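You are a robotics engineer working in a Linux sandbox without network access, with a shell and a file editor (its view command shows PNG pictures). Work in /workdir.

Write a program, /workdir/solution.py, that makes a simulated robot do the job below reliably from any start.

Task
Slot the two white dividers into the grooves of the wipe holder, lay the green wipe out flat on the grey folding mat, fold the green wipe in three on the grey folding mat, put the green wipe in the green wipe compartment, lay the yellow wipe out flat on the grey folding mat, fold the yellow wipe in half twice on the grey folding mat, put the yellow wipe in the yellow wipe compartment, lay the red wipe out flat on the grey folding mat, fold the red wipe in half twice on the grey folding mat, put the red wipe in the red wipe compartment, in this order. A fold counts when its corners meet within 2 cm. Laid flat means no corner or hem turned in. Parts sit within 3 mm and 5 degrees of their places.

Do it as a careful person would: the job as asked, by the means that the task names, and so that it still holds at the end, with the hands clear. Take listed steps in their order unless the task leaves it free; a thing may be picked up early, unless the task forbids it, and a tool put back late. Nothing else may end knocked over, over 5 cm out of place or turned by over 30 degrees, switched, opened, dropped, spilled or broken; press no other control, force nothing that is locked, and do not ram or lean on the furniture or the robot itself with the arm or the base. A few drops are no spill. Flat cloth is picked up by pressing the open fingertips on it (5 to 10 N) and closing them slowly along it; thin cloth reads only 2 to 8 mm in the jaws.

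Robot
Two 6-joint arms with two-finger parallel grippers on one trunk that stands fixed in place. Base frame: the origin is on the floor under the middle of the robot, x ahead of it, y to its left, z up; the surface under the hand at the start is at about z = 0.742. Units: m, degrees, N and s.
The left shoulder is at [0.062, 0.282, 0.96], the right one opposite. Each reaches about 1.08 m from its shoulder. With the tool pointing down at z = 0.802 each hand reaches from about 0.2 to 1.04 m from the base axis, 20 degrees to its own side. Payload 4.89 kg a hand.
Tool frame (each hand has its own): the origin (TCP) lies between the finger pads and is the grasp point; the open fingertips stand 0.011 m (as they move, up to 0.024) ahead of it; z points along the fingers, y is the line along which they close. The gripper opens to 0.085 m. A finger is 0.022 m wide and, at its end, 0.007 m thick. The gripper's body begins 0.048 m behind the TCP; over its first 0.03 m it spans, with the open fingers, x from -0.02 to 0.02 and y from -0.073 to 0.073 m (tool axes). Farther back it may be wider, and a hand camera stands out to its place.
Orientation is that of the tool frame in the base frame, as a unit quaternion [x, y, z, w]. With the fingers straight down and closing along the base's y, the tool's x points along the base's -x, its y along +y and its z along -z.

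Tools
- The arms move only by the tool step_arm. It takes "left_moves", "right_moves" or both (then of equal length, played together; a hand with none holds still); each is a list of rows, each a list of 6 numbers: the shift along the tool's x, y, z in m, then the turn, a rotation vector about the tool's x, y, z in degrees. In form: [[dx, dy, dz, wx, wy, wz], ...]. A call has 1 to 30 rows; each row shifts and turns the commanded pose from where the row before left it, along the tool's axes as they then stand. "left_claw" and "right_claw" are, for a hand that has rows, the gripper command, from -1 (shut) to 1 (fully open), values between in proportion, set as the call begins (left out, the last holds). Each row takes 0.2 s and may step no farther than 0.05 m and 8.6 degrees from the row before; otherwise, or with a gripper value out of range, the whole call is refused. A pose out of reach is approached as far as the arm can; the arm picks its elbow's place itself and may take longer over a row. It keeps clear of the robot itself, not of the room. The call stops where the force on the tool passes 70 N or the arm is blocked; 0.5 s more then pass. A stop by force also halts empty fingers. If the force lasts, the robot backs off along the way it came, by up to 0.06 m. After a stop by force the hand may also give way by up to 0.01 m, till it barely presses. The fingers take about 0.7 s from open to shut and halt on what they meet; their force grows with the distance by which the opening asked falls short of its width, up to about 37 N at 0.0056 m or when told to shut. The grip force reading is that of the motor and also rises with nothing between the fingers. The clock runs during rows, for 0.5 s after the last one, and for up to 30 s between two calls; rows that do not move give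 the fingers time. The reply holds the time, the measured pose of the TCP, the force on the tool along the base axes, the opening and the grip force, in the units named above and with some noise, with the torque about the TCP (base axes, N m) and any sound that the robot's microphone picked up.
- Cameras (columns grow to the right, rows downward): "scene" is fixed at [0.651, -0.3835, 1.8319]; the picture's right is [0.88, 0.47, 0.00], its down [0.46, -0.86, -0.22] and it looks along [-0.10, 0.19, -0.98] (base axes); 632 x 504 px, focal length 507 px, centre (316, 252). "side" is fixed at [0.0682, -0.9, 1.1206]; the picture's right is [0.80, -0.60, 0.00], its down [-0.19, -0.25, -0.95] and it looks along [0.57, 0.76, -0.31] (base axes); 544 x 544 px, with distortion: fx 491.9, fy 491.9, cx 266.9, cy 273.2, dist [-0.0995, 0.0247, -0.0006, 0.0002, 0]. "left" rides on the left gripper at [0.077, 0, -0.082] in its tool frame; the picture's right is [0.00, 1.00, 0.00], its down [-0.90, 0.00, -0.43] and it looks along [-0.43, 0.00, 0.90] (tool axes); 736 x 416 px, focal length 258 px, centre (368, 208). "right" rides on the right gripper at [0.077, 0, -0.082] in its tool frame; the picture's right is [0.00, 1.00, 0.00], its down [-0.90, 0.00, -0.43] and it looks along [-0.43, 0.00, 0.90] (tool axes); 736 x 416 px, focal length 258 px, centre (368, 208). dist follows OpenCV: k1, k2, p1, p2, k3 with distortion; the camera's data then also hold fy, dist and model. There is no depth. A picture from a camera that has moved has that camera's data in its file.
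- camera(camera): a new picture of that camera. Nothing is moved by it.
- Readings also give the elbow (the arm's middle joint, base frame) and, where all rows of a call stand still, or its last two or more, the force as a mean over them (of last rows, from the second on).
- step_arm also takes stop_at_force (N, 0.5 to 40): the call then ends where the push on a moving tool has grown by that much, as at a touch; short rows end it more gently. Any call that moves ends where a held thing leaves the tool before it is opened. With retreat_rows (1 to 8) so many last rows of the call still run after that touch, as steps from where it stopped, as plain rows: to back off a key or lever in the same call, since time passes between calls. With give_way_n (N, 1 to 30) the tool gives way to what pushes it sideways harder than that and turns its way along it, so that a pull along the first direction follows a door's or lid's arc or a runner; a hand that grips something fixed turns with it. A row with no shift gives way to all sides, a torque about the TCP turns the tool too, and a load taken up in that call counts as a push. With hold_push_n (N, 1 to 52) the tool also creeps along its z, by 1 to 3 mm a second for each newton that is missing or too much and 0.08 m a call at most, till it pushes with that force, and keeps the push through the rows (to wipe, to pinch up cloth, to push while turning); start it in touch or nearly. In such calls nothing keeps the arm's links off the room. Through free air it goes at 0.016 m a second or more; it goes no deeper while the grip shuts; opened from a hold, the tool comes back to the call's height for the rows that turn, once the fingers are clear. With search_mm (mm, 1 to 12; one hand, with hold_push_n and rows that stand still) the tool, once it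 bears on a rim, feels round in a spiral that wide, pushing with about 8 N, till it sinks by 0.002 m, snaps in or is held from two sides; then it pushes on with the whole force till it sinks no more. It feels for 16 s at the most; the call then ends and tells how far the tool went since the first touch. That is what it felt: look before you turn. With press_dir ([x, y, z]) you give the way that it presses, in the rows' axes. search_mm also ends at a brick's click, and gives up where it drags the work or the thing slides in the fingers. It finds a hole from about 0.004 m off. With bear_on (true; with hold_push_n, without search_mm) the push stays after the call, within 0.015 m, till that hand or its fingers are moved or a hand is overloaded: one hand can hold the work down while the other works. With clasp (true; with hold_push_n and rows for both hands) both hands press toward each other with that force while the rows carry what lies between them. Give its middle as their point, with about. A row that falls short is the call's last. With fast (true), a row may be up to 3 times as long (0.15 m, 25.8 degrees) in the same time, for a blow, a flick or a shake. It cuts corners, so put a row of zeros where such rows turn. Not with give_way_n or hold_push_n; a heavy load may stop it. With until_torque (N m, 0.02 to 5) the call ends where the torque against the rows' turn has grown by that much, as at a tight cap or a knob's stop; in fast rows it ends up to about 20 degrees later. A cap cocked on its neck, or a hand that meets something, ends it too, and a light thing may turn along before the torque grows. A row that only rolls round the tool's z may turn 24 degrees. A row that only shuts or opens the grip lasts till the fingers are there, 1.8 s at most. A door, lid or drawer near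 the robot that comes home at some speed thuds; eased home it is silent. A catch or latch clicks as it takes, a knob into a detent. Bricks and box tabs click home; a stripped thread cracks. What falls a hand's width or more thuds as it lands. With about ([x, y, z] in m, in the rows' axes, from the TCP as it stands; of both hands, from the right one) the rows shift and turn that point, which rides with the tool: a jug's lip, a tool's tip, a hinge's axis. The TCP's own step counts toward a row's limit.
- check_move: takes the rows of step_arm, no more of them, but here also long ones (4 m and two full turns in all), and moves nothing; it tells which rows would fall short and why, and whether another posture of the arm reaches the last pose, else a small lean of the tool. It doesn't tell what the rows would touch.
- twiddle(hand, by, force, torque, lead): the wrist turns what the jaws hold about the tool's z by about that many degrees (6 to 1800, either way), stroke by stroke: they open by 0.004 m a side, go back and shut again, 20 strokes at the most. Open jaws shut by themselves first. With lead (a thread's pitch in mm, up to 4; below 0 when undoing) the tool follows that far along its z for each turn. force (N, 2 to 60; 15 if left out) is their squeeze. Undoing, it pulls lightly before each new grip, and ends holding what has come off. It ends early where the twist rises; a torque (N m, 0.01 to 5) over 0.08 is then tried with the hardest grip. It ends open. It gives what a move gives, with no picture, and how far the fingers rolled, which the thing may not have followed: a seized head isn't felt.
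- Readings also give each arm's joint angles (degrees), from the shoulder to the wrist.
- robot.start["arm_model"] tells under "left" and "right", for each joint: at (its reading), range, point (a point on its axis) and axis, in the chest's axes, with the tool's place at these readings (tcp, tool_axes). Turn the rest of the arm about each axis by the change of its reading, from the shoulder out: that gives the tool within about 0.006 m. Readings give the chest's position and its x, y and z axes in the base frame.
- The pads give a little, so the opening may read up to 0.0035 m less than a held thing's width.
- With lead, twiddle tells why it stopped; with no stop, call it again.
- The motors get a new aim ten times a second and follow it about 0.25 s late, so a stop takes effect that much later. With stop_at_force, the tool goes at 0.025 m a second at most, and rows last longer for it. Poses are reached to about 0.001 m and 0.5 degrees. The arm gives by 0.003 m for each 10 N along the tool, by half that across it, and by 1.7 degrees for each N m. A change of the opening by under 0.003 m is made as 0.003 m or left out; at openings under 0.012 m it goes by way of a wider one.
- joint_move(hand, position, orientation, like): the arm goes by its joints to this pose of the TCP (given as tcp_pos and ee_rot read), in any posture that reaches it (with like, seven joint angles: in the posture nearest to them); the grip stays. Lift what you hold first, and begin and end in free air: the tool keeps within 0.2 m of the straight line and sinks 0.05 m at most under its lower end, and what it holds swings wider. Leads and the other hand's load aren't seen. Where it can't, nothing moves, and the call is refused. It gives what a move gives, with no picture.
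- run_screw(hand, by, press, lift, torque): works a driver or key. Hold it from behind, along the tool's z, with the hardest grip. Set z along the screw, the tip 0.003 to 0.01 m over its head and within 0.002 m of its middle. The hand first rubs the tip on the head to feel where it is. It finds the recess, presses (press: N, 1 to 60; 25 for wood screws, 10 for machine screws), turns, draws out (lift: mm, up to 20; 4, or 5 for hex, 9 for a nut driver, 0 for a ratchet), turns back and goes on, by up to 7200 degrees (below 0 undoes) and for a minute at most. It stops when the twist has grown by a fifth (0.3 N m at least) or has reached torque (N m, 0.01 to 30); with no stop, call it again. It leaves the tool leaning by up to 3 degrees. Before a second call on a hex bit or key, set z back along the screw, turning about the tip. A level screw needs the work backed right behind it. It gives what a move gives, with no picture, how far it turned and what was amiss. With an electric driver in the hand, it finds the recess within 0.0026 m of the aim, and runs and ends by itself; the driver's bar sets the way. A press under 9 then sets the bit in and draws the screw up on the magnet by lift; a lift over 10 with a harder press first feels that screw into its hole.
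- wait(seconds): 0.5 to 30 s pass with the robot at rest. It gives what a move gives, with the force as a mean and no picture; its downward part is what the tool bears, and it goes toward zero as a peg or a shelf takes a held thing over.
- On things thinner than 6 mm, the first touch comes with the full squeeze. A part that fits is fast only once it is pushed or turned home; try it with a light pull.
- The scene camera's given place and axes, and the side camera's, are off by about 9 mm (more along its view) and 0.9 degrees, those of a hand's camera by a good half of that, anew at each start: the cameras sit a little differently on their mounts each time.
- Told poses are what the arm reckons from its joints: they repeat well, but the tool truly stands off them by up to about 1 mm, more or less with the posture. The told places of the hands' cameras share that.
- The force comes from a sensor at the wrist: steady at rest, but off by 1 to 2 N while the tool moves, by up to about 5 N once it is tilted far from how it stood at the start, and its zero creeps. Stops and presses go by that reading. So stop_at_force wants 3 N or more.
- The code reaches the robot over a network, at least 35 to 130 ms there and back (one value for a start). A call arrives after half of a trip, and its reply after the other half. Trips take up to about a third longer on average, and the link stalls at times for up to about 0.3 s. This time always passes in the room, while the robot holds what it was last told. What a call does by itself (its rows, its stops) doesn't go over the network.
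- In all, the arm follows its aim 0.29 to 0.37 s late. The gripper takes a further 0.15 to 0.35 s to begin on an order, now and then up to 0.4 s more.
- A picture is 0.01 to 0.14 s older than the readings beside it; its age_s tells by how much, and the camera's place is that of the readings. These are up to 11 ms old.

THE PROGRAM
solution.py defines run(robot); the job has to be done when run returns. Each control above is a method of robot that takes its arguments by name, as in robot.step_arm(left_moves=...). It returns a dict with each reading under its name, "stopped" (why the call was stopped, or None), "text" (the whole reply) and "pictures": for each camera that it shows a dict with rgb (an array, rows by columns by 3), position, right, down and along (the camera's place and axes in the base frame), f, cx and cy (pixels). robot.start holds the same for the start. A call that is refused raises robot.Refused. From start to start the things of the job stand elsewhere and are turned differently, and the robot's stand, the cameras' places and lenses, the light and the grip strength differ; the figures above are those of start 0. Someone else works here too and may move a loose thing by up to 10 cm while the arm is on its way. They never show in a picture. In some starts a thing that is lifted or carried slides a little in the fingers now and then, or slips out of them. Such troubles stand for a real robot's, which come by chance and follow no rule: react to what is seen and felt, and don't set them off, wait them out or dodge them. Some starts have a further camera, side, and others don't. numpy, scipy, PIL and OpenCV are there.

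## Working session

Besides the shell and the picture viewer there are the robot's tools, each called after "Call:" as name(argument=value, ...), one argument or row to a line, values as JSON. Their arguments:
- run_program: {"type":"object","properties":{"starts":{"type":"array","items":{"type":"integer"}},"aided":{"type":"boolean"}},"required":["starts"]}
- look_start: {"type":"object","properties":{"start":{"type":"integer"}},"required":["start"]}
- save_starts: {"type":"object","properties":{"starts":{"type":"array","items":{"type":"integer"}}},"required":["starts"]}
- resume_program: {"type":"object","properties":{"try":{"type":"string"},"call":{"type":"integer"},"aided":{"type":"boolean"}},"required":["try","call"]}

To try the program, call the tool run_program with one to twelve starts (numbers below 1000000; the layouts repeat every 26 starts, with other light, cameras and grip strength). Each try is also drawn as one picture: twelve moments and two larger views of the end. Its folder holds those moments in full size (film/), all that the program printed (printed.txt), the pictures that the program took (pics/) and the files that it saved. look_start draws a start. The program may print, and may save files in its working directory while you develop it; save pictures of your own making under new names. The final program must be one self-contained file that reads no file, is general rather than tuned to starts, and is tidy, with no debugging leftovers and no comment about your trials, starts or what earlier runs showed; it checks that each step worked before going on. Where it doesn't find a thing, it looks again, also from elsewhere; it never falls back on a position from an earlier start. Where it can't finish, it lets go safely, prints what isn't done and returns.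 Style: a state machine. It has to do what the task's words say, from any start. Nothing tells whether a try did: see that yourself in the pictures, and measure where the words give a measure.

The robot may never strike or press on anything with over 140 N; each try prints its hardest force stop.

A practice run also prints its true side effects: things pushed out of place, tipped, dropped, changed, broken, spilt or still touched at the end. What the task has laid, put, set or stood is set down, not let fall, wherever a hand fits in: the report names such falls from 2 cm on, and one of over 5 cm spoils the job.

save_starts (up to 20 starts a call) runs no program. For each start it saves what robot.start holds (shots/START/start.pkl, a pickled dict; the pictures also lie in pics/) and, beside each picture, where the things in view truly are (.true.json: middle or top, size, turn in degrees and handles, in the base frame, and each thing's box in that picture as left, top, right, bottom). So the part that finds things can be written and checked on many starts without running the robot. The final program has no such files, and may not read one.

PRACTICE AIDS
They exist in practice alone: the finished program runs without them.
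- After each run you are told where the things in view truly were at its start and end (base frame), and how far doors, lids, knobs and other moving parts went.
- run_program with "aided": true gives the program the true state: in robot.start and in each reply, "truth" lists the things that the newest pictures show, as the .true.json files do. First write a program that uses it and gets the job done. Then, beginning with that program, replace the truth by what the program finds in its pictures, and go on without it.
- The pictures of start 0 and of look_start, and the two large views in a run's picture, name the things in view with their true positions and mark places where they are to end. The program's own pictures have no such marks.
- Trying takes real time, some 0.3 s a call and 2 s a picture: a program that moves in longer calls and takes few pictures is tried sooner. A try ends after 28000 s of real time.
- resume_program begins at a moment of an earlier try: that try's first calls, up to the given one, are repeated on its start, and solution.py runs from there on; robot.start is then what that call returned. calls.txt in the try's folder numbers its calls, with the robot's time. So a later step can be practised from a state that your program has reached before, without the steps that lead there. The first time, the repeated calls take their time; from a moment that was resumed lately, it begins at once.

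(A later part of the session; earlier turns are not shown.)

```bash
cd /workdir; cat src/i_flat.py src/j_fold.py
```

```text
# ---------------------------------------------------------------- laying a wipe out flat

KEEP_OUT_MIDDLE, KEEP_OUT_HALF = (0.035, 0.0), (0.215, 0.176)       # the holder with the dividers' rack


class Sheet:
    """A wipe's outline, compared with the quadrilateral that its sides make."""

    def __init__(self, shape):
        self.shape, self.corners = shape, shape.frame_corners()
        following = np.roll(self.corners, -1, axis=0)
        self.sides = np.linalg.norm(following - self.corners, axis=1)
        self.middle = self.corners.mean(axis=0)
        self.missing = np.array([-shape.depth(c) for c in self.corners])
        self.dents = np.array([max(-shape.depth(a + t * (b - a)) for t in np.linspace(0.15, 0.85, 15))
                               for a, b in zip(self.corners, following)])
        diagonals = np.linalg.norm(self.corners[:2] - self.corners[2:], axis=1)
        self.skew = abs(diagonals[0] - diagonals[1])

    def is_open(self):
        return self.sides.min() > 0.85 * WIPE_SIDE and np.ptp(self.sides) < 0.025 and self.dents.max() < 0.015

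    def is_flat(self):
        return (self.is_open() and np.ptp(self.sides) < 0.014 and self.skew < 0.02
                and self.dents.max() < 0.007 and self.missing.max() < 0.010)

    def is_square_to(self, frame):
        return abs(wrap(heading(self.corners[1] - self.corners[0]) - frame.turn, 90)) < 12

    def size_in(self, frame):
        """The lengths of the right and the left side, and those of the near and the far side."""
        near_right, far_right, far_left, near_left = self.in_frame(frame)
        return np.array([(dist(near_right, far_right), dist(near_left, far_left)),
                         (dist(near_right, near_left), dist(far_right, far_left))])

    def in_frame(self, frame):
        """The corners in the order near right, far right, far left, near left."""
        first = np.argmin(frame.local(self.corners).sum(axis=1))
        return np.roll(self.corners, -first, axis=0)


def squareness(corner):
    """From 0 to 1: how much a corner of the outline looks like one of the wipe's own."""
    angle = np.exp(-0.5 * ((corner.angle - 90) / 9) ** 2)
    sharp = np.exp(-0.5 * (max(0.0, corner.blunt - 0.004) / 0.005) ** 2)
    return float(angle * sharp * np.interp(min(corner.lengths), (0.0, 0.05), (0.3, 1.0)))


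@dataclass(frozen=True)
class Hold:
    """A place on the outline where a hand may pinch; `along` is the way of the edge there."""
    point: np.ndarray
    inward: np.ndarray
    along: np.ndarray


def edge_hold(shape, index):
    return Hold(shape.points[index], shape.inward(index), perp(shape.inward(index)))


def corner_hold(corner, side, distance=None):
    along = corner.edges[side]
    return Hold(corner.point + (P['hold'] if distance is None else distance) * along, perp(along) * (1, -1)[side], along)


def pair_grips(first, second, mat):
    """Shares two holds out to the hands, so that spreading turns the wipe over where it can."""
    options = []
    for left, right in ((first, second), (second, first)):
        line = wrap(heading(left.point - right.point) - mat.turn - 90)
        turned_over = sum(np.sign(cross(hold.inward, left.point - right.point)) for hold in (left, right))
        options.append((abs(line) - 12 * turned_over, left, right, line))
    _, left, right, line = min(options, key=lambda option: option[0])
    lean, grips = spreading_lean(dist(left.point, right.point)), {}
    for h, hold in (("left", left), ("right", right)):
        facing = mat.turn + line - 90 * SIDE[h]
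        grips[h] = Grip(hold.point, hold.inward, facing + wrap(heading(hold.along) - facing, 180), lean=lean)
    return grips


def spreading_choices(shape, mat):
    """Pairs of holds by which the wipe may be spread, each with a score."""
    corners = [c for c in shape.corners() if squareness(c) > 0.15]
    for k, a in enumerate(corners):
        for b in corners[:k]:
            way, apart = unit(b.point - a.point), dist(a.point, b.point)
            if apart < WIPE_SIDE + 0.025:
                sides = [int(np.argmax([edge @ w for edge in c.edges])) for c, w in ((a, way), (b, -way))]
                facing = min(a.edges[sides[0]] @ way, -b.edges[sides[1]] @ way)
                score = squareness(a) * squareness(b) * np.interp(facing, (-0.3, 0.9), (0.4, 1.0))
                yield score * (1.0 if sides[0] != sides[1] else 0.7), corner_hold(a, sides[0]), corner_hold(b, sides[1])
        for side, length in enumerate(a.lengths):
            length = min(length, WIPE_SIDE)
            yield (0.45 * squareness(a) * length / WIPE_SIDE, corner_hold(a, side),
                   corner_hold(a, side, length - 0.025))
        for index in range(0, len(shape.points), 15):
            hold = edge_hold(shape, index)
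            way, apart = unit(hold.point - a.point), dist(hold.point, a.point)
            side = int(np.argmax([edge @ way for edge in a.edges]))
            if apart < WIPE_SIDE and abs(hold.along @ way) > 0.5 and shape.depth(hold.point + BITE * hold.inward) > 0.008:
                yield 0.1 * squareness(a) * apart / WIPE_SIDE, corner_hold(a, side), hold


def hanging_choices(shape):
    """Holds by which one hand may take up the wipe: score, hold and the layers to reckon with."""
    for corner in shape.corners():
        if corner.angle > 60 and corner.blunt < 0.012:
            for side, length in enumerate(corner.lengths):
                yield (0.4 + squareness(corner)) * np.interp(length, (0.0, 0.1), (0.7, 1.0)), corner_hold(corner, side, 0.03), 2
    for index in range(0, len(shape.points), 20):
        hold = edge_hold(shape, index)
        outlying = dist(hold.point, shape.middle) / WIPE_SIDE
        if shape.depth(hold.point + BITE * hold.inward) > 0.008:
            yield 0.4 * outlying, hold, 2
        for depth in (0.04, 0.07):
            middle = hold.point + depth * hold.inward
            if shape.depth(middle) > 0.025:
                for way in (hold.inward, hold.along):
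                    yield 0.1 * outlying / (1 + 20 * depth), Hold(middle - BITE / 2 * way, way, perp(way)), 0


class Flattener:
    """Lays a crumpled wipe out on the mat, by hanging it from one hand or spreading it between two."""

    def __init__(self, cell, cloth, colour):
        self.cell, self.cloth, self.colour = cell, cloth, colour
        self.chance = np.random.default_rng(0)
        self.missed = []        # where pinches failed since the wipe was last lifted
        self.areas = []         # of the outlines from which it was spread

    def is_stuck(self, shape):
        """Spreading does not open a wipe whose layers come up together."""
        return len(self.areas) >= 3 and max(*self.areas[-2:], shape.area) < 1.1 * self.areas[-3]

    def placed(self, hand, grip):
        """The grip, set on the ground under it; None where the hand does not fit or reach."""
        holder, middle = self.cell.holder, grip.edge + 0.4 * BITE * grip.inward
        across = Frame(middle, heading(grip.inward))
        hand_corners = holder.local(across.place(rectangle((0.0, 0.0), (0.052, 0.024))))
        if self.cell.mat.local(across.place(rectangle((0.0, 0.0), (0.027, 0.011))))[:, 0].min() < -MAT_HALF[0] - 0.018:
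            return None
        if (np.abs(hand_corners - KEEP_OUT_MIDDLE) - KEEP_OUT_HALF).max(axis=1).min() > 0.0:
            return self.cloth.fitted(hand, grip)
        for colour, half in COMPARTMENT_HALF.items():
            if np.all(np.abs(hand_corners - LABELS[colour]) < half):
                return self.cloth.fitted(hand, replace(grip, ground=FLOOR_Z))
        return None

    def best(self, choices):
        """The best choice of grips that the hands can make; chance keeps it from going round in circles."""
        def worth(choice):
            score, grips = choice
            misses = sum(dist(grip.edge, place) < 0.025 for grip in grips.values() for place in self.missed)
            return score * self.chance.uniform(0.85, 1.15) * 0.4 ** misses

        for score, grips in sorted(choices, key=worth, reverse=True):
            grips = {h: self.placed(h, grip) for h, grip in grips.items()}
            if all(grips.values()):
                log('CHOICE', round(score, 2), [(h[0], self.cell.mat.local(g.edge).round(3), round(g.yaw), g.layers) for h, g in grips.items()])  #DBG
                return grips
        return None

    def take(self, grips, shape):
        self.missed += [grip.edge for grip in grips.values()]
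        self.cloth.pinch(grips, self.colour, shape)
        self.missed = []

    def spreading_grips(self, shape):
        choices = []
        for score, first, second in spreading_choices(shape, self.cell.mat):
            if dist(first.point, second.point) > 0.11:
                grips = pair_grips(first, second, self.cell.mat)
                line = grips["left"].edge - grips["right"].edge
                turned_over = sum(np.sign(cross(grip.inward, line)) for grip in grips.values())
                choices.append((score * (0.8 + 0.1 * turned_over), grips))
        return self.best(choices)

    def spread(self, shape, grips):
        self.take(grips, shape)
        self.areas.append(shape.area)
        self.cloth.spread()

    def draw_out(self, shape):
        choices, top_layer_only = [], self.is_stuck(shape)
        for score, hold, layers in hanging_choices(shape):
            for hand in HANDS:
                azimuth = heading(hold.point - self.cell.arms.shoulder[hand][:2])
                grip = Grip(hold.point, hold.inward, azimuth + wrap(heading(hold.along) - azimuth, 180), layers)
                weight = 1.0 if SIDE[hand] * (self.cell.mat.local(hold.point)[1] + 0.1) > 0 else 0.3
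                choices.append((score * weight * (0.01 if top_layer_only and layers else 1.0), {hand: grip}))
        grips = self.best(choices)
        if grips is None:
            raise StepFailed("no hand can get at the wipe")
        self.take(grips, shape)
        self.areas = []
        self.cloth.draw_out(*grips)

    def stroke_corners(self, sheet):
        for corner, missing in zip(sheet.corners, sheet.missing):
            if missing > 0.007:
                way = unit(corner - sheet.middle)
                hand = "left" if self.cell.mat.local(corner)[1] > 0 else "right"
                self.cloth.stroke(hand, corner - (2 * missing + 0.035) * way, corner + 0.008 * way)


# ---------------------------------------------------------------- folding and putting away

# A wipe's size along the mat's x and y, as shares of its side: flat, and after each fold.
IN_THREE = ((1.0, 1.0), (1 / 3, 1.0))
IN_HALF_TWICE = ((1.0, 1.0), (1 / 2, 1.0), (1 / 2, 1 / 2))
FOLDS = {"green": IN_THREE, "yellow": IN_HALF_TWICE, "red": IN_HALF_TWICE}
UNGATHERED = 0.0896         # of a folded square, from its lowest hem to the finger that pinches its last fold


class Folder:
    """Folds a wipe that lies flat on the mat and puts it in its compartment."""

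    def __init__(self, cell, cloth, colour):
        self.cell, self.cloth, self.colour = cell, cloth, colour
        self.side = WIPE_SIDE
        self.hems_far = True        # whether the first fold has laid the hems on the far side
        self.lowest_hem = None      # two points of the hem that the last fold has covered

    def has_size(self, sheet, folds, frame):
        """Whether the outline is that of the wipe after so many true folds."""
        excess = sheet.size_in(frame) - self.side * np.array(FOLDS[self.colour][folds])[:, None]
        log('SIZE', folds, (1000 * excess).round().tolist(), 'miss', (1000 * sheet.missing).round(), 'dent', (1000 * sheet.dents).round())  #DBG
        return -0.02 < excess.min() and excess.max() < 0.025 and sheet.missing.max() < 0.025 and sheet.dents.max() < 0.015

    def edge_grips(self, left, right, inward, inset, **kind):
        """Grips for both hands on the edge between two corners."""
        along = unit(right - left)
        inward = perp(along) * np.sign(perp(along) @ inward)
        lean = spreading_lean(dist(left, right) - 2 * inset)
        grips = {"left": Grip(left + inset * along, inward, wrap(heading(along)), lean=lean, **kind),
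                 "right": Grip(right - inset * along, inward, wrap(heading(-along)), lean=lean, **kind)}
        return {h: self.cloth.fitted(h, grip) or grip for h, grip in grips.items()}

    def plan_across(self, sheet, from_near, share, beyond):
        """Grips, their targets and the corners' targets that bring the near or the far hem over this share of the wipe."""
        near_right, far_right, far_left, near_left = sheet.in_frame(self.cell.mat)
        hem, opposite = np.array([near_left, near_right]), np.array([far_left, far_right])
        if not from_near:
            hem, opposite = opposite, hem
        way = unit((opposite - hem).sum(axis=0))
        left, right = hem + share * (opposite - hem) + beyond * way
        grips = self.edge_grips(*hem, way, P['inset'])
        targets = [{h: (left + right) / 2 + SIDE[h] * half * unit(left - right) for h in HANDS}
                   for half in (dist(grips["left"].edge, grips["right"].edge) / 2, dist(*hem) / 2 - 0.012)]
        return grips, *targets

    def plan_sideways(self, sheet):
        """The same for the left hand, which brings the right end of a halved wipe onto the left end."""
        near_right, far_right, far_left, near_left = sheet.in_frame(self.cell.mat)
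        right, left = unit(far_right - near_right), unit(far_left - near_left)
        start, end, from_hems = (far_right, far_left, -1.0) if self.hems_far else (near_right, near_left, 1.0)
        grip = Grip(start + from_hems * P['second'] * right, perp(right), heading(right), 2)
        targets = [{"left": end + from_hems * inset * left + P['beyond2'] * perp(left)} for inset in (P['second'] + P['aside'], 0.012)]
        return {"left": self.cloth.fitted("left", grip) or grip}, *targets

    def fold(self, sheet, folds):
        """Makes the fold that comes after so many folds."""
        if folds == 0:
            self.side = sheet.sides.mean()
        if FOLDS[self.colour] is IN_THREE:
            self.fold_in_three(sheet)
        elif folds == 0:
            plans = [self.plan_across(sheet, from_near, 1.0, P['beyond1']) for from_near in (True, False)]
            self.hems_far = self.cloth.release_lean(*plans[0][:2]) >= min(P['least_lean'], self.cloth.release_lean(*plans[1][:2]))
            self.fold_in_half(sheet, *plans[0 if self.hems_far else 1])
        else:
            self.lowest_hem = sheet.in_frame(self.cell.mat)[2:]
            self.fold_in_half(sheet, *self.plan_sideways(sheet))

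    def fold_in_three(self, sheet):
        grips, turns, _ = self.plan_across(sheet, True, 4 / 3, -0.004)
        _, targets, corners = self.plan_across(sheet, True, 2 / 3, 0.0)
        self.cloth.pinch(grips, self.colour, sheet.shape)
        self.cloth.zigzag(grips, turns, targets)
        dbg_now(self.cell, self.colour, 'turned')  #DBG
        self.cloth.iron(corners, {h: unit(targets[h] - turns[h]) for h in grips}, 3)

    def fold_in_half(self, sheet, grips, targets, corners):
        layers = max(grip.layers for grip in grips.values())
        self.cloth.pinch(grips, self.colour, sheet.shape)
        if layers > 1 and min(self.cell.arms.opening(h) for h in grips) < P['least']:
            raise FoldSpoiled("the pinch did not catch all layers")
        self.cloth.turn_over(grips, targets)
        dbg_now(self.cell, self.colour, 'turned')  #DBG
        self.cloth.iron(corners, {h: unit(targets[h] - grip.edge) for h, grip in grips.items()}, 2 * layers)

    def stow(self, sheet):
        if FOLDS[self.colour] is IN_THREE:
            self.stow_strip(sheet)
        else:
            self.stow_square(sheet)

    def stow_strip(self, sheet):
        """Both hands take the strip by its ends and set it down in its compartment."""
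        near_right, far_right, far_left, near_left = sheet.in_frame(self.cell.mat)
        place = self.compartment()
        if P['long']:
            depth = sheet.size_in(self.cell.mat)[0].mean()
            grips = self.edge_grips(near_left, near_right, sheet.middle - near_left, P['green_inset'], layers=3, spine=True, bite=0.05)
            self.cloth.pinch(grips, self.colour, sheet.shape)
            dbg_now(self.cell, self.colour, 'pinched')  #DBG
            half = dist(grips["left"].edge, grips["right"].edge) / 2
            self.cloth.lower_in({h: replace(g, inward=toward(place.turn), yaw=place.turn - 90 * SIDE[h]) for h, g in grips.items()},
                                {h: place.place((-depth / 2, SIDE[h] * half)) for h in HANDS})
            return
        ends = {"left": (near_left + far_left) / 2, "right": (near_right + far_right) / 2}
        leftward, half = unit(ends["left"] - ends["right"]), dist(*ends.values()) / 2
        self.cloth.pinch({h: Grip(ends[h], -SIDE[h] * leftward, heading(leftward) - 90, 3, bite=P['gbite']) for h in HANDS}, self.colour, sheet.shape)
        dbg_now(self.cell, self.colour, 'pinched')  #DBG
        self.cloth.lift_in({h: Grip(place.place((0.0, SIDE[h] * half)), place.direction((0.0, -SIDE[h])), place.turn, 3,
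                                    ground=FLOOR_Z + 0.002, bite=P['gbite']) for h in HANDS})

    def stow_square(self, sheet):
        """The right hand takes the square by its last fold and draws it into its compartment."""
        near_right, far_right, far_left, near_left = sheet.in_frame(self.cell.mat)
        along, aside = unit(far_right - near_right), -P['spine'] if self.hems_far else P['spine']
        edge = (near_right + far_right) / 2 + aside * along
        width, to_lowest_hem = (abs(cross(unit(a - b), edge - b)) for a, b in ((far_left, near_left), self.lowest_hem))
        bite = (to_lowest_hem if abs(to_lowest_hem - width) < 0.012 else width) - UNGATHERED
        log('PINCH bite %.1f width %.1f' % (1000 * bite, 1000 * width))  #DBG
        grip = Grip(edge, perp(along), heading(along), 4, bite=bite, spine=True)
        self.cloth.pinch({"right": grip}, self.colour, sheet.shape)
        dbg_now(self.cell, self.colour, 'pinched')  #DBG
        self.cloth.drape_in("right", grip, self.compartment(), (width / 2, aside))

    def compartment(self):
        return Frame(self.cell.holder.place(LABELS[self.colour]), self.cell.holder.turn)

    def is_stowed(self):
        """Whether the wipe lies folded within the walls of its compartment."""
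        place = self.compartment()
        view = self.cell.look_at("right", place.origin, 0.30)
        dbg_fold(self.cell, self.colour, 'STOWED')  #DBG
        shape, whole = wipe_shape(view, self.colour, self.cell.holder, place.origin, 0.25, FLOOR_Z + 0.005)
        if not whole:
            return False
        beyond = (np.abs(place.local(shape.points)) - COMPARTMENT_HALF[self.colour]).max()
        log('BEYOND', round(1000 * beyond), (1000 * place.local(shape.middle)).round())  #DBG
        return self.has_size(Sheet(shape), -1, place) and beyond < 0.008
```

```bash
cd /workdir; cat src/k_job.py src/g_shape.py src/e_cell.py
```

```text
# ---------------------------------------------------------------- the job

class State(Enum):
    SURVEY = auto()
    CHECK_SLOT = auto()
    TAKE_DIVIDER = auto()
    SLOT_DIVIDER = auto()
    INSPECT_WIPE = auto()
    DRAW_OUT = auto()
    SPREAD = auto()
    STROKE = auto()
    FOLD = auto()
    STOW = auto()
    CHECK_STOWED = auto()
    DONE = auto()
    GIVE_UP = auto()


# How often a state may be entered for one divider or wipe, and where to go on when it fails.
LIMITS = {State.SURVEY: (3, State.SURVEY),
          State.CHECK_SLOT: (10, State.CHECK_SLOT),
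          State.TAKE_DIVIDER: (6, State.CHECK_SLOT),
          State.SLOT_DIVIDER: (6, State.CHECK_SLOT),
          State.INSPECT_WIPE: (P['looks'], State.INSPECT_WIPE),
          State.DRAW_OUT: (15, State.INSPECT_WIPE),
          State.SPREAD: (25, State.INSPECT_WIPE),
          State.STROKE: (12, State.INSPECT_WIPE),
          State.FOLD: (14, State.INSPECT_WIPE),
          State.STOW: (8, State.INSPECT_WIPE),
          State.CHECK_STOWED: (8, State.CHECK_STOWED)}


class Job:
    """The state machine. Each state's method does one step and returns the next state."""

    def __init__(self, robot):
        self.cell = Cell(robot)
        self.cloth, self.dividers = Cloth(self.cell), Dividers(self.cell)
        self.slots, self.colours = list(range(len(SLOTS))), list(FOLDS)
        self.visits = Counter()
        self.previous = None
        self.flattener = self.folder = self.sheet = self.grips = None
        self.folds = 0

    def run(self, state=State.SURVEY):
        while state in LIMITS:
            limit, on_failure = LIMITS[state]
            self.visits[state] += 1
            if self.visits[state] > limit:
                break
            log('STATE', state.name, self.colours[:1], round(self.cell.arms.reading['t']))  #DBG
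            try:
                following = getattr(self, state.name.lower())()
            except (StepFailed, self.cell.robot.Refused) as failure:
                print(f"{state.name.lower().replace('_', ' ')}: {failure}")
                log('FAILED', failure)  #DBG
                self.free_hands()
                self.folds = 0 if isinstance(failure, FoldSpoiled) else self.folds
                following = on_failure
            self.previous, state = state, following
        self.finish()

    def free_hands(self):
        try:
            if self.slots:
                self.dividers.let_go()
            else:
                self.cloth.let_go()
        except (StepFailed, self.cell.robot.Refused) as failure:
            print(f"letting go: {failure}")

    def finish(self):
        self.free_hands()
        try:
            self.cell.travel({h: self.cell.parked(h) for h in HANDS})
        except (StepFailed, self.cell.robot.Refused) as failure:
            print(f"parking: {failure}")
        left_over = [f"divider {k + 1}" for k in self.slots] + [f"the {colour} wipe" for colour in self.colours]
        print("Not done: " + ", ".join(left_over) if left_over else "Done.")
        log('END', left_over, round(self.cell.arms.reading['t']))  #DBG

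    def next_thing(self):
        self.visits.clear()
        if self.slots:
            return State.TAKE_DIVIDER
        if not self.colours:
            return State.DONE
        self.flattener = Flattener(self.cell, self.cloth, self.colours[0])
        self.folder = Folder(self.cell, self.cloth, self.colours[0])
        self.folds = 0
        return State.INSPECT_WIPE

    def survey(self):
        self.cell.survey()
        return self.next_thing()

    def take_divider(self):
        self.dividers.pick(self.dividers.locate())
        return State.SLOT_DIVIDER

    def slot_divider(self):
        self.dividers.insert(self.slots[0], self.visits[State.SLOT_DIVIDER] - 1)
        return State.CHECK_SLOT

    def check_slot(self):
        if not self.dividers.is_seated(self.slots[0]):
            return State.TAKE_DIVIDER
        self.slots.pop(0)
        return self.next_thing()

    def find_wipe(self):
        """The wipe's outline: over the mat first, then all over the table, and from close by."""
        cell, colour = self.cell, self.colours[0]
        for hand, place in (("left", (0.0, 0.0)), ("left", (0.1, 0.3)), ("right", (0.05, -0.35)), ("left", (0.3, 0.0))):
            view = cell.look_at(hand, cell.mat.place(place), 0.45)
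            shape, whole = wipe_shape(view, colour, cell.holder, cell.mat.origin)
            if whole and dist(shape.middle, cell.mat.origin) < 0.15:
                return shape
            shape, _ = wipe_shape(view, colour, cell.holder, cell.mat.place((0.15, 0.0)), 0.6)
            if shape:
                hand = "left" if cell.mat.local(shape.middle)[1] > -0.1 else "right"
                view = cell.look_at(hand, shape.middle, 0.36, heading(shape.middle - cell.arms.shoulder[hand][:2]))
                shape, _ = wipe_shape(view, colour, cell.holder, shape.middle, 0.3)
                if shape:
                    return shape
        raise StepFailed(f"the {colour} wipe was not found")

    def inspect_wipe(self):
        mat, shape = self.cell.mat, self.find_wipe()
        dbg_fold(self.cell, self.colours[0], f'look{self.folds}')  #DBG
        sheet = self.sheet = Sheet(shape)
        on_mat = np.all(np.abs(mat.local(shape.points)) < np.add(MAT_HALF, 0.004))
        while self.folds and not self.folder.has_size(sheet, self.folds, mat):
            self.folds = self.folds - 1 if self.previous is State.FOLD else 0
        if self.folds:
            return State.FOLD if self.folds < len(FOLDS[self.colours[0]]) - 1 else State.STOW
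        log('SHEET', (1000 * sheet.sides).round(), 'miss', (1000 * sheet.missing).round(), 'dent', (1000 * sheet.dents).round(), round(1000 * sheet.skew), on_mat)  #DBG
        if sheet.is_flat() and on_mat and sheet.is_square_to(mat):
            return State.FOLD
        if sheet.is_open() and on_mat and 0.010 <= sheet.missing.max() < 0.035 and self.previous is not State.STROKE:
            return State.STROKE
        if dist(shape.middle, mat.origin) > 0.2 or self.flattener.is_stuck(shape):
            return State.DRAW_OUT
        self.grips = self.flattener.spreading_grips(shape)
        return State.SPREAD if self.grips else State.DRAW_OUT

    def draw_out(self):
        self.flattener.draw_out(self.sheet.shape)
        return State.INSPECT_WIPE

    def spread(self):
        self.flattener.spread(self.sheet.shape, self.grips)
        return State.INSPECT_WIPE

    def stroke(self):
        self.flattener.stroke_corners(self.sheet)
        return State.INSPECT_WIPE

    def fold(self):
        self.folds += 1
        self.folder.fold(self.sheet, self.folds - 1)
        return State.INSPECT_WIPE

    def stow(self):
        self.folder.stow(self.sheet)
        return State.CHECK_STOWED

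    def check_stowed(self):
        if not self.folder.is_stowed() and P['redo']:
            self.folds = 0
            return State.INSPECT_WIPE
        self.colours.pop(0)
        return self.next_thing()


def run(robot):
    Job(robot).run()

# ---------------------------------------------------------------- the outline of a wipe

WIPE_SIDE = 0.275


@dataclass
class Corner:
    """A point of an outline where two straight stretches meet."""
    point: np.ndarray
    edges: tuple            # unit vectors along the two stretches, away from the point
    lengths: tuple          # how far each of them stays straight
    angle: float
    blunt: float            # how far the outline stays behind the point


def line_through(points):
    middle = points.mean(axis=0)
    along = np.linalg.svd(points - middle, full_matrices=False)[2][0]
    return middle, along * np.sign(along @ (points[-1] - points[0]))


def meeting(first, second):
    (p, u), (q, v) = first, second
    return p + u * cross(q - p, v) / cross(u, v)


class Shape:
    """The outline of a wipe on the table, anticlockwise, with a point every millimetre."""

    def __init__(self, outline):
        outline = ndimage.gaussian_filter1d(np.asarray(outline, float), 1.5, axis=0, mode="wrap")
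        if cv2.contourArea(outline.astype(np.float32), oriented=True) < 0:
            outline = outline[::-1]
        loop = np.vstack([outline, outline[:1]])
        run = np.r_[0.0, np.cumsum(np.linalg.norm(np.diff(loop, axis=0), axis=1))]
        steps = np.arange(0.0, run[-1], 0.001)
        self.points = np.c_[np.interp(steps, run, loop[:, 0]), np.interp(steps, run, loop[:, 1])]
        self._millimetres = (1000 * self.points).astype(np.float32)
        moments = cv2.moments(self._millimetres)
        self.area = moments["m00"] * 1e-6
        self.middle = np.array([moments["m10"], moments["m01"]]) / moments["m00"] / 1000

    def depth(self, point):
        """How far the point is inside the outline; below zero it is outside."""
        return cv2.pointPolygonTest(self._millimetres, tuple(1000.0 * np.asarray(point[:2])), True) / 1000

    def stretch(self, index, first, last):
        """The points from `first` to `last` millimetres on from a point; negative counts backward."""
        way = 1 if last >= first else -1
        return self.points[(index + np.arange(first, last + way, way)) % len(self.points)]

    def inward(self, index, span=12):
        ends = self.stretch(index, -span, span)
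        return perp(unit(ends[-1] - ends[0]))

    def corners(self):
        before = self.points - np.roll(self.points, 20, axis=0)
        after = np.roll(self.points, -20, axis=0) - self.points
        bend = np.degrees(np.arctan2(cross(before.T, after.T), (before * after).sum(axis=1)))
        peaks = np.flatnonzero((bend > 35) & (bend == ndimage.maximum_filter1d(bend, 41, mode="wrap")))
        corners = []
        for index in peaks:
            lines = [line_through(self.stretch(index, 10 * way, 50 * way)) for way in (1, -1)]
            angle = np.degrees(np.arccos(np.clip(lines[0][1] @ lines[1][1], -1, 1)))
            if 25 < angle < 140:
                point = meeting(*lines)
                reaches = [self._straight(index, way, point) for way in (1, -1)]
                corners.append(Corner(point, tuple(line[1] for line in lines), tuple(reaches), angle, -self.depth(point)))
        return corners

    def frame_corners(self):
        """The corners, anticlockwise, of the quadrilateral that the middle parts of four sides make."""
        corners = cv2.boxPoints(cv2.minAreaRect(self._millimetres)) / 1000.0
        if cross(corners[1] - corners[0], corners[2] - corners[1]) < 0:
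            corners = corners[::-1]
        for band in (0.03, 0.012):
            lines = []
            for a, b in zip(corners, np.roll(corners, -1, axis=0)):
                along, aside = (self.points - a) @ unit(b - a) / dist(a, b), cross(unit(b - a), (self.points - a).T)
                chosen = np.flatnonzero((np.abs(along - 0.5) < 0.36) & (np.abs(aside) < band))
                lines.append(line_through(self.points[chosen]) if len(chosen) > 20 else (a, unit(b - a)))
            corners = np.array([meeting(lines[k - 1], lines[k]) for k in range(4)])
        return corners

    def _straight(self, index, way, start):
        length = 0.0
        for last in range(30, 300, 5):
            points = self.stretch(index, 8 * way, last * way)
            sway = cross(unit(points[-1] - start), (points - start).T)
            if np.abs(sway).max() > 0.004 + 0.02 * last / 1000:
                break
            length = dist(points[-1], start)
        return length


def wipe_mask(top, colour):
    smooth = cv2.GaussianBlur(top.rgb, (0, 0), 0.001 / top.cell)
    return colour_mask(smooth, colour, {"green": 0.2, "yellow": 0.36, "red": 0.3}[colour]) & top.seen


def wipe_shape(view, colour, holder, near, half=0.36, z=MAT_Z):
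    """The outline of a wipe, and whether all of it is in view; or (None, False)."""
    top = TopView(view, near, half, z, cell=CELL if half < 0.4 else 2 * CELL)
    speck = 0.0021 / top.cell
    mask = opened(closed(opened(wipe_mask(top, colour), speck), 2 * speck), speck)
    label = top.covered_by(Frame(holder.place(LABELS[colour]), holder.turn), np.add(LABEL_HALF, 0.012))
    for outline in outlines(mask)[:3]:
        if (filled(outline, mask.shape) & ~label).sum() * top.cell ** 2 > 0.003:
            border = grown(~np.pad(top.seen, 1), 3)[1:-1, 1:-1]
            cut = border[outline[:, 1].astype(int), outline[:, 0].astype(int)].mean()
            return Shape(top.to_table(outline)), cut < 0.01
    return None, False


def has_moved(view, colour, shape):
    """Whether a close picture shows bare ground where the wipe was."""
    top = TopView(view, shape.middle, 0.25, cell=0.003)
    inside = ~grown(~filled(top.to_pixels(shape.points), top.seen.shape), 5) & ~grown(~top.seen, 6)
    inside &= np.linalg.norm(top.grid[..., :2] - view.position[:2], axis=-1) < 0.16
    bare = inside & ~wipe_mask(top, colour)
    log('moved?', int(inside.sum()), int(bare.sum()))  #DBG
    return bare.sum() > max(60, 0.15 * inside.sum())

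# ---------------------------------------------------------------- the work cell

TRAVEL_Z = 0.90             # a TCP at this height clears everything on the table


class Cell:
    """The arms and the cameras, with what is known of the holder and the mat."""

    def __init__(self, robot):
        self.robot = robot
        self.arms = Arms(robot)
        self.errors = {name: np.zeros(7) for name in ("scene", *HANDS)}
        self.gains = {name: np.ones(3) for name in self.errors}
        self.holder = self.mat = None

    def look(self, camera):
        reply = self.robot.camera(camera=camera)
        picture = dict(reply["pictures"][camera])
        picture["rgb"] = np.asarray(picture["rgb"], np.float32) * self.gains[camera].astype(np.float32)
        if camera in HANDS:
            picture["opening"] = self.arms.opening(camera)
        view = View(camera, picture, self.errors[camera])
        dbg_look(self, view, reply)  #DBG
        return view

    def travel(self, goals, opening=FULL_OPENING):
        """Takes empty hands to their goals, by way of a height that is clear."""
        arms = self.arms
        low = {h: arms.aim[h].raised(max(0.0, TRAVEL_Z - 0.04 - arms.aim[h].pos[2])) for h in goals}
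        if any(dist(low[h].pos, arms.aim[h].pos) > 0.02 for h in goals):
            arms.move({h: arms.within_reach(h, low[h]) for h in goals}, step=0.1, fast=True)
        paths = {}
        for h, goal in goals.items():
            over = [p.at_height(max(p.pos[2], TRAVEL_Z)) for p in (arms.aim[h], goal)]
            paths[h] = [arms.within_reach(h, p) for p in over] + [goal]
        for _ in range(2):
            arms.move(paths, step=0.13, opening=opening, fast=True)
            if all(dist(arms.measured(h).pos, goals[h].pos) < 0.008 for h in goals):
                return
            paths = goals
        raise StepFailed("a hand did not get to its place")

    def parked(self, hand):
        """A pose beside the mat, out of the other hand's way."""
        middle = self.mat.origin if self.mat else (0.55, 0.0)
        return Pose(np.array([0.48, middle[1] + SIDE[hand] * 0.42, 1.05]))

    def viewpoint(self, hand, target, height, yaw=0.0, z=MAT_Z):
        """The pose whose camera, `height` above the target, has it in the middle of its clear field."""
        shift = 0.077 - 0.19 * height
        pose = Pose(at(np.asarray(target)[:2] + shift * toward(yaw), z + height - 0.082), yaw)
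        return self.arms.within_reach(hand, pose)

    def look_at(self, hand, target, height, yaw=0.0):
        """A picture from above the target, with the other hand out of the way."""
        self.travel({hand: self.viewpoint(hand, target, height, yaw), OTHER[hand]: self.parked(OTHER[hand])})
        return self.look(hand)

    def survey(self):
        """Finds the holder and the mat, and calibrates the cameras on their edges."""
        self.travel({h: self.parked(h) for h in HANDS})
        views = self._first_sight()
        holder, mat = self.holder, self.mat
        rounds = [(mat.origin, 0.45, 0.0, holder.place((-0.03, 0.0)), 0.36, 0.0),
                  (mat.place((0.0, -0.08)), 0.30, -80.0, holder.place((-0.01, -0.08)), 0.24, -90.0),
                  (mat.place((-0.04, 0.06)), 0.26, 60.0, holder.place((-0.01, -0.02)), 0.22, 90.0)]
        for left_target, left_height, left_yaw, right_target, right_height, right_yaw in rounds:
            self.travel({"left": self.viewpoint("left", left_target, left_height, left_yaw),
                         "right": self.viewpoint("right", right_target, right_height, right_yaw)})
            views += [self.look(h) for h in HANDS]
        holder = find_holder(views[-5]) or holder
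        mat = find_mat(views[-6]) or mat
        sightings = []
        for view in views:
            guesses = (self.holder, self.mat) if view.name == "scene" else (holder, mat)
            for marks, guess in zip((HOLDER_MARKS, MAT_MARKS), guesses):
                _, pixels, found = marks.trace(view, guess)
                if found.sum() >= 12:
                    sightings.append((view, marks, pixels, found))
        holder, mat, errors, misfit = adjust(sightings, holder, mat)
        log('survey', holder, mat, {k: (v * 1000).round(1).tolist() for k, v in errors.items()}, misfit, [(v.name[0], int(f.sum())) for v, _, _, f in sightings])  #DBG
        if misfit > 0.001 or not set(HANDS) <= set(errors):
            raise StepFailed("the pictures of the holder and the mat do not agree")
        self.holder, self.mat = holder, mat
        self.errors.update(errors)
        for name in self.gains:
            self._balance([v.with_error(self.errors[name]) for v in views if v.name == name])

    def _first_sight(self):
        """A rough idea of the holder and the mat: from the scene camera, else from the hands'."""
        views = [self.look("scene")]
        self.holder, self.mat = find_holder(views[0]), find_mat(views[0])
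        if self.holder and self.mat:
            return views
        for hand, y in (("right", -0.35), ("right", -0.1), ("left", 0.1), ("left", 0.35)):
            view = self.look_at(hand, (0.6, y), 0.5)
            self.holder, self.mat = self.holder or find_holder(view), self.mat or find_mat(view)
            if self.holder and self.mat:
                return []
        raise StepFailed("the holder or the mat was not found")

    def _balance(self, views):
        """Takes out a camera's colour cast, with the grey mat as the reference."""
        tops = [TopView(view, self.mat.origin, 0.15, cell=0.005) for view in views]
        grey = np.concatenate([top.rgb[top.seen] for top in tops] or [np.zeros((0, 3))])
        if len(grey) > 200:
            grey = np.median(grey, axis=0)
            self.gains[views[0].name] *= grey.mean() / grey * MAT_TINT
```

```bash
cd /workdir; ls runs/072_start22 | head -30; ls runs/071_start113 | head -12; ls runs/071_start113 | wc -l; cat dev/pick.py; cat dev/e29.py; cat dev/lab0.py dev/lab1.py dev/xv.py dev/restore.py
```

```text
calls.txt
film
film.png
log.txt
look001_left.pkl
look002_left.pkl
look003_left.pkl
pics
printed.txt
snap01.jpg
snap02.jpg
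snap03.jpg
solution.py
calls.txt
film
film.png
log.txt
look001_scene.pkl
look002_left.pkl
look003_right.pkl
look004_left.pkl
look005_right.pkl
look006_left.pkl
look007_right.pkl
look008_right.pkl
63
"""top views of the looks that precede TRUE lines matching a pattern: python3 dev/pick.py RUN 'look2 g' half cols scale starts..."""
import sys,re,glob
sys.path.insert(0,'/workdir/dev')
from load import *
run,pat,half,cols,scale=sys.argv[1],sys.argv[2],float(sys.argv[3]),int(sys.argv[4]),float(sys.argv[5])
ims=[]; nmax=int(os.environ.get('N',99))
for k in sys.argv[6:]:
    n=0
    for l in open(f'runs/{run}_start{k}/log.txt'):
        m=re.search(r' look (\d+) (\w+)',l)
        if m: f=f'runs/{run}_start{k}/look{int(m.group(1)):03d}_{m.group(2)}.pkl'
        m=re.search(r'TRUE ('+pat+')',l)
        if m and n<nmax:
            n+=1
            d=pickle.load(open(f,'rb')); p=d['pic']; p['rgb']=p['rgb'].astype(np.float32)*d['gains'].astype(np.float32); v=View(d['name'],p,d['error'])
            c={'g':'green','y':'yellow','r':'red'}[re.search(r'TRUE \S+ (.)',l).group(1)]; t=d['truth'][c+' wipe']
            top=TopView(v,np.array(t['centre'][:2]),half,cell=0.001/scale)
            im=np.clip(top.rgb*float(os.environ.get('G',1.3)),0,255).astype(np.uint8)[...,::-1].copy()
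            if not os.environ.get('NOMARK'):
                for q in t['own_corners']:
                    u=top.to_pixels(v.on_plane(v.project(np.array(q)),MAT_Z)); cv2.circle(im,(int(u[0]),int(u[1])),2,(255,0,255),-1)
            im=np.ascontiguousarray(np.rot90(im.transpose(1,0,2),2))
            cv2.putText(im,f'{k} {m.group(1)} #{f[-13:-9].strip("k_")}',(3,12),0,0.4,(255,255,255),1); ims.append(im)
while len(ims)%cols: ims.append(np.zeros_like(ims[0]))
cv2.imwrite('tmp/v.png',np.vstack([np.hstack(ims[i:i+cols]) for i in range(0,len(ims),cols)]))
def out(cell, colour, tag):
    v = cell.look_at('left', cell.mat.origin, 0.45); corners(cell, colour, tag)
    s = Sheet(wipe_shape(v, colour, cell.holder, cell.mat.origin)[0])
    log('OUT', (1000 * cell.mat.local(s.in_frame(cell.mat))).round().astype(int).tolist())
    save_img('snap%02d' % NLOOK[0], TopView(v, s.middle, 0.12).rgb.astype(np.uint8))
    return s
def run(robot):
    cell = restore(robot, '025_start22'); arms = cell.arms; cloth = Cloth(cell); colour = P['colour'] = 'red'
    v = variant()
    s = out(cell, colour, 'before'); nr, fr, fl, nl = s.in_frame(cell.mat)
    # push at the nested spine with two fingers
    def push(edge, way, far, opening):
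        p = Pose.with_tip(at(edge - 0.02 * way, MAT_Z + 0.0005 - tip_shortfall(opening)), wrap(heading(way), 180))
        cell.travel({'left': p.raised(0.04)}, opening=opening); arms.move({'left': p}, step=0.02)
        arms.move({'left': p.shifted(at((far + 0.009) * way, 0))}, step=0.006); log('PINCH F', arms.force('left'))
        arms.move({'left': [arms.aim['left'].shifted(at(-0.01 * way, 0.002)), arms.aim['left'].shifted(at(-0.01 * way, 0.05))]}, step=0.02)
    push((nr + fr) / 2, perp(unit(fr - nr)), 0.04, 0.07)
    s = out(cell, colour, 'pushed y'); nr, fr, fl, nl = s.in_frame(cell.mat)
    # press and drag along the nested spine
    p = Pose.with_tip(at(s.middle + (-0.04, 0.0), MAT_Z + 0.007 - tip_shortfall(0.07)), 0.0)
    cell.travel({'left': p.raised(0.04)}, opening=0.07); arms.move({'left': p}, step=0.02)
    arms.grip(['left'], None, rest=4, hold_push_n=4)
    arms.move({'left': arms.aim['left'].shifted((-0.04, 0, 0))}, step=0.006, hold_push_n=4)
    arms.move({'left': arms.aim['left'].raised(0.05)}, step=0.02)
    s = out(cell, colour, 'dragged x')
run = guarded(run)
def st(cell, colour, tag):
    for t in cell.arms.reading.get('truth') or []:
        if t['name'].endswith('wipe'): TRUTH[t['name']] = t
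    dbg_fold(cell, colour, tag)
def turn(cell, cloth, colour, grips, targets, lean, sweep):
    arms = cell.arms; opening = 0.021
    ways = {h: unit(targets[h] - grip.edge) for h, grip in grips.items()}
    cloth.carry({h: cloth.flap_path(grip, targets[h], lean) for h, grip in grips.items()}, step=0.025)
    st(cell, colour, 'held')
    if lean:
        arms.move({h: arms.aim[h].raised(opening / 2 * np.sin(np.radians(lean))) for h in grips}, opening=opening, rest=1)
        st(cell, colour, 'opened')
        arms.move({h: [arms.aim[h].shifted(at(ahead * ways[h], up)) for ahead, up in ((0.025, 0.012), (0.035, 0.06))] for h in grips}, step=0.015)
    else:
        arms.move({h: arms.aim[h] for h in grips}, opening=opening, rest=1)
        st(cell, colour, 'opened')
        paths = {}
        for h, g in grips.items():
            level = arms.aim[h].raised(MAT_Z + 2 * g.layers * PLY + sweep - arms.aim[h].tip[2])
            paths[h] = [level, level.shifted(at(0.05 * ways[h], 0)), level.shifted(at(0.05 * ways[h], 0.04))]
        arms.move(paths, step=0.012)
    st(cell, colour, 'released')
    return ways
def iron(cell, colour, places, ways, yaws, layers):
    arms = cell.arms
    def pose(h, back, z): return arms.within_reach(h, Pose.with_tip(at(places[h] - back * ways[h], MAT_Z + layers * PLY + z), yaws[h]))
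    arms.move({h: [pose(h, 0.04, 0.045), pose(h, 0.036, 0.016)] for h in places}, opening=0.0, step=0.02)
    arms.move({h: [pose(h, 0.02, 0.010), pose(h, 0.006, 0.002)] for h in places}, step=0.008, rest=1)
    st(cell, colour, 'ironing')
    arms.move({h: pose(h, 0.006, 0.05) for h in places}, step=0.025)
    st(cell, colour, 'ironed')
PINCH_PUSH = 7.0
def pinch_pose(edge, inward, yaw, opening, bite, drop, ground=MAT_Z):
    gap = max(opening, 0.006)
    slope = min(0.35, drop / (gap + FINGER))
    height = ground + slope * (gap / 2 + FINGER)
    pose = Pose.with_tip(at(edge + (bite - gap / 2) * inward, height), yaw, np.degrees(np.arcsin(slope)) * inward)
    return pose.shifted(tip_shortfall(opening) * pose.axes[:, 2])
def watch2(robot, cell, colour, hand, grip, bite, drop, stages, unload, push=7.0):
    arms = cell.arms; crop = (slice(150, 300), slice(288, 448))
    f = lambda o: pinch_pose(grip.edge, grip.inward, grip.yaw, o, bite, drop)
    o = bite + 0.005; pose = f(o)
    cell.travel({hand: pose.raised(0.045), OTHER[hand]: cell.parked(OTHER[hand])}, opening=o)
    arms.move({hand: pose.raised(0.005)}, step=0.022)
    arms.grip([hand], None, rest=2, hold_push_n=push)
    out = []
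    for opening in stages:
        lift = arms.aim[hand].pos[2] - pose.pos[2]
        out.append('%.1f/T%.2f' % (1000 * lift, np.array(arms.reading[hand + '_torque'])[:2] @ perp(grip.inward)))
        pose = f(opening)
        arms.move({hand: pose.raised(lift)}, opening=opening, rest=1, hold_push_n=push)
    snap(robot, hand, crop)
    log('PINCH stage', arms.opening(hand), out)
    st(cell, colour, 'gathered')
    if unload: arms.move({hand: arms.aim[hand].raised(unload)})
    arms.grip([hand], 0.0); snap(robot, hand, crop)
    log('PINCH', arms.opening(hand))
def drape2(robot, cell, cloth, colour, grip, end=0.045, aside=0.0):
    arms = cell.arms
    place = Frame(cell.holder.place(LABELS[colour]), cell.holder.turn)
    here = arms.aim['right'].tip; yaw = grip.yaw
    turn = wrap(place.turn - heading(-grip.inward))
    def pose(x, z): return Pose.with_tip(at(place.place((x, aside)), z), yaw + turn)
    cloth.carry({'right': [Pose.with_tip(at(here[:2] - 0.03 * grip.inward, MAT_Z + 0.08), yaw), Pose.with_tip(at(here[:2] - 0.06 * grip.inward, RIM_Z + 0.16), yaw), pose(-0.13, RIM_Z + 0.16)]}, step=0.035, ease=3)
    dbg_hang(cloth, 'right', 'high %.4f' % arms.opening('right'))
    cloth.carry({'right': [pose(-0.13, RIM_Z + 0.08), pose(-0.06, RIM_Z + 0.07), pose(0.01, RIM_Z + 0.03), pose(end, FLOOR_Z + 0.010)]}, step=0.022, ease=2)
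    dbg_hang(cloth, 'right', 'laid')
    return place
def finish_look(robot, cell, colour, place):
    st(cell, colour, 'stowed')
    cell.travel({'right': cell.viewpoint('right', place.origin, 0.30)}); snap(robot, 'right', (slice(80, 260), slice(272, 464)))


def variant():
    """atomic counter"""
    for k in range(100):
        try:
            os.mkdir(f'/workdir/tmp/var/{k}'); return k
        except FileExistsError: pass
def corners(cell, colour, tag):
    t = TRUTH.get(colour + ' wipe'); dbg_fold(cell, colour, tag + ' top %.0f' % (1000 * (t['top_z'] - MAT_Z)))
def see(cell, colour, tag, height=0.45, hand='left'):
    v = cell.look_at(hand, cell.mat.origin, height); corners(cell, colour, tag)
    s = Sheet(wipe_shape(v, colour, cell.holder, cell.mat.origin)[0])
    log('OUT', (1000 * cell.mat.local(s.in_frame(cell.mat))).round().astype(int).tolist())
    return s


def restore(robot, run_dir):
    import glob
    k = int(run_dir.split('start')[1]) % 26
    if 'arm_model' not in robot.start:
        s0 = pickle.load(open(f'/workdir/shots/{k}/start.pkl', 'rb'))
        robot.start['arm_model'] = s0['arm_model']
        robot.start.setdefault('chest position', s0['chest position'])
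    cell = Cell(robot)
    for f in sorted(glob.glob(f'/workdir/runs/{run_dir}/look*.pkl')):
        d = pickle.load(open(f, 'rb'))
        if d['mat'] is None: continue
        cell.errors[d['name']], cell.gains[d['name']] = d['error'], d['gains']
        cell.mat, cell.holder = Frame(*d['mat']), Frame(*d['holder'])
    return cell
```

```bash
cd /workdir; cat src/c_camera.py; cat dev/folds.py dev/trace.py dev/one.py dev/plan.py dev/full.py dev/lastn.sh; nproc; free -g
```

```text
# ---------------------------------------------------------------- cameras

MAT_Z = 0.741
CELL = 0.001                # metres per pixel of a top view
FINGER_SHADE = np.array([(0, 416), (0, 400), (175, 325), (250, 247), (292, 247), (292, 300), (262, 380),
                         (474, 380), (444, 300), (444, 247), (492, 247), (565, 325), (736, 400), (736, 416)])


class View:
    """A picture with its camera. `error` holds the camera's shift and turn on its mount,
    in its own axes, and the share by which its focal length is off."""

    def __init__(self, name, picture, error):
        self.name, self.picture, self.rgb = name, picture, np.asarray(picture["rgb"])
        told = np.column_stack([picture[k] for k in ("right", "down", "along")])
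        self.axes = told @ Rotation.from_rotvec(error[3:6]).as_matrix()
        self.position = np.asarray(picture["position"]) + told @ error[:3]
        self.centre = np.array([picture["cx"], picture["cy"]]) - 0.5
        self.focal = picture["f"] * (1 + error[6])

    def with_error(self, error):
        return View(self.name, self.picture, error)

    def project(self, points):
        local = (np.asarray(points) - self.position) @ self.axes
        return self.centre + self.focal * local[..., :2] / np.maximum(local[..., 2:], 1e-3)

    def rays(self, pixels):
        flat = (np.asarray(pixels, float) - self.centre) / self.focal
        return np.concatenate([flat, np.ones_like(flat[..., :1])], axis=-1) @ self.axes.T

    def on_plane(self, pixels, z):
        rays = self.rays(pixels)
        return self.position + rays * (np.asarray(z)[..., None] - self.position[2]) / rays[..., 2:]

    def clear(self):
        """1 where the picture shows the room, 0 where the hand's own fingers are."""
        mask = np.ones(self.rgb.shape[:2], np.float32)
        if self.name in HANDS:
            cv2.fillPoly(mask, [FINGER_SHADE.astype(np.int32)], 0.0)
            if self.picture.get("opening", FULL_OPENING) < 0.08:
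                mask[228:, 250:492] = 0.0
        return mask

    def sample(self, image, points):
        pixels = self.project(points).astype(np.float32)
        return cv2.remap(np.asarray(image, np.float32), pixels[..., 0], pixels[..., 1], cv2.INTER_LINEAR)


@dataclass(frozen=True)
class Frame:
    """A place and a turn (degrees) on the table."""
    origin: np.ndarray
    turn: float = 0.0

    def direction(self, local):
        local = np.asarray(local, float)
        return local[..., :1] * toward(self.turn) + local[..., 1:2] * toward(self.turn + 90)

    def place(self, local):
        return self.origin + self.direction(local)

    def local(self, points):
        shift = np.asarray(points)[..., :2] - self.origin
        return np.stack([shift @ toward(self.turn), shift @ toward(self.turn + 90)], axis=-1)


class TopView:
    """A picture redrawn as seen from straight above; columns run along x and rows along y."""

    def __init__(self, view, middle, half, z=MAT_Z, cell=CELL):
        self.view, self.cell = view, cell
        self.corner = np.asarray(middle, float)[:2] - half
        steps = np.arange(int(2 * half / cell)) * cell
        x, y = np.meshgrid(self.corner[0] + steps, self.corner[1] + steps)
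        self.grid = np.dstack([x, y, np.full_like(x, z)])
        self.rgb = view.sample(view.rgb, self.grid)
        self.seen = view.sample(view.clear(), self.grid) > 0.99

    def to_table(self, pixels):
        return self.corner + np.asarray(pixels, float) * self.cell

    def to_pixels(self, points):
        return (np.asarray(points)[..., :2] - self.corner) / self.cell

    def covered_by(self, frame, half_size):
        return np.all(np.abs(frame.local(self.grid)) <= half_size, axis=-1)


def lifted(points, z):
    points = np.asarray(points, float)
    return np.concatenate([points, np.full_like(points[..., :1], z)], axis=-1)


def rectangle(middle, half_size):
    return np.asarray(middle) + np.array([(-1, -1), (1, -1), (1, 1), (-1, 1)]) * np.asarray(half_size)


def find_edges(view, image, points, outward, z, reach, contrast):
    """Looks along `outward` from each point for a rise of the image; gives the pixels and which were found."""
    steps = np.linspace(-reach, reach, 2 * int(reach / 0.0004) + 1)
    lines = lifted(points[:, None] + outward[:, None] * steps[:, None], z)
    profile = view.sample(image, lines)
    slope = ndimage.gaussian_filter1d(profile, 2.5, axis=1, order=1, mode="nearest")
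    best = np.clip(slope.argmax(axis=1), 1, len(steps) - 2)
    rows = np.arange(len(points))
    before, peak, after = (slope[rows, best + k] for k in (-1, 0, 1))
    offset = steps[best] + (steps[1] - steps[0]) * 0.5 * (after - before) / np.maximum(2 * peak - before - after, 1e-6)
    rise = profile[rows, np.minimum(best + 6, len(steps) - 1)] - profile[rows, np.maximum(best - 6, 0)]
    found = (view.sample(view.clear(), lines).min(axis=1) > 0.99) & (rise > contrast) & (np.abs(offset) < reach)
    return view.project(lifted(points + outward * offset[:, None], z)), found

"""fold / stow lines: python3 dev/folds.py RUN colourletter starts..."""
import sys,re
run,c=sys.argv[1:3]
for k in sys.argv[3:]:
    print('==',k); col=None; st=None; last=None
    for l in open(f'runs/{run}_start{k}/log.txt'):
        l=re.sub(r'^\[ *\d+\] +','',l.rstrip())
        m=re.search(r"STATE (\w+) \['(.)",l)
        if m:
            st,col=m.groups()
            if col in c and st=='FOLD' and last and 'look0' in last: print(last); last=None
            continue
        if col is None or col not in c: continue
        l=re.sub(r'\.0\b|\.(?=[ \]])','',l); l=re.sub(r' +',' ',l).replace("'",'').replace(', ',',').replace('[ ','[').replace('TRUE ','')
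        if l.startswith('look0'): last=l
        elif re.match(r'(turned |look[12] |STOWED|SIZE|BEYOND|FAILED|HANG|CREASE )',l) or (st in('STOW','FOLD') and re.match('PINCH|lean' if st=='FOLD' else 'PINCH|pinched',l)):
            print(' '+l, end='\n' if not re.match('PINCH|lean|BEYOND|CREASE|look[12]',l) else '')
"""compact state trace: python3 dev/trace.py RUN starts..."""
import sys,re
run=sys.argv[1]
ab={'DRAW_OUT':'D','SPREAD':'S','STROKE':'k','FOLD':'F','STOW':'W','TAKE_DIVIDER':'t','SLOT_DIVIDER':'s','CHECK_SLOT':'c'}
for k in sys.argv[2:]:
    out='';col=None
    for l in open(f'runs/{run}_start{k}/log.txt'):
        m=re.search(r"STATE (\w+) \[(.*)\]",l)
        if m:
            if m.group(2)!=col and m.group(1)=='INSPECT_WIPE': col=m.group(2); out+=' |'+col[1]+': '
            out+=ab.get(m.group(1),'')
        if 'FAILED' in l: out+='!'
        if 'passed its limit' in l: out+='#'
        if 'Traceback' in l: out+=' EXC'
        if ' END ' in l: out+=l[l.index(' END'):].rstrip()
    print(k,out)

class OneJob(Job):
    def next_thing(self):
        self.slots = []
        P['colour'] = self.colours[0] if self.colours else None
        return Job.next_thing(self)
def run(robot):
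    k = start_number()
    P['redo'] = False; LIMITS[State.INSPECT_WIPE] = (14, State.INSPECT_WIPE)
    job = OneJob(robot)
    job.colours, extra = PLAN[k]
    P.update(extra)
    job.run()
run = guarded(run)
PLAN = {14: (['green'], {}), 18: (['green'], {}), 20: (['green'], {}), 21: (['green'], {'long': True}), 23: (['yellow'], {}), 24: (['red'], {})}
P['redo'] = False; LIMITS[State.INSPECT_WIPE] = (18, State.INSPECT_WIPE)
_next = Job.next_thing
def _nt(self):
    P['colour'] = self.colours[0] if self.colours else None
    return _next(self)
Job.next_thing = _nt
run = guarded(run)
#!/bin/bash
# usage: lastn.sh N pattern cols
date +%T; S=""
for R in $(ls -d runs/* | tail -$1); do echo "-- $R"; grep -E "$2|Trace|Error|stopped" $R/log.txt | sed -E 's/^\[ *[0-9]+\] +//; s/TRUE //; s/\([0-9.]+s, real [0-9.]+\) //; s/0\.0/.0/g' | cut -c1-150; S="$S $(ls $R/snap* 2>/dev/null)"; done
python3 dev/snaps.py ${3:-4} ${4:-1} $S 2>/dev/null
2
               total        used        free      shared  buff/cache   available
Mem:               3           0           3           0           0           3
Swap:              0           0           0
```

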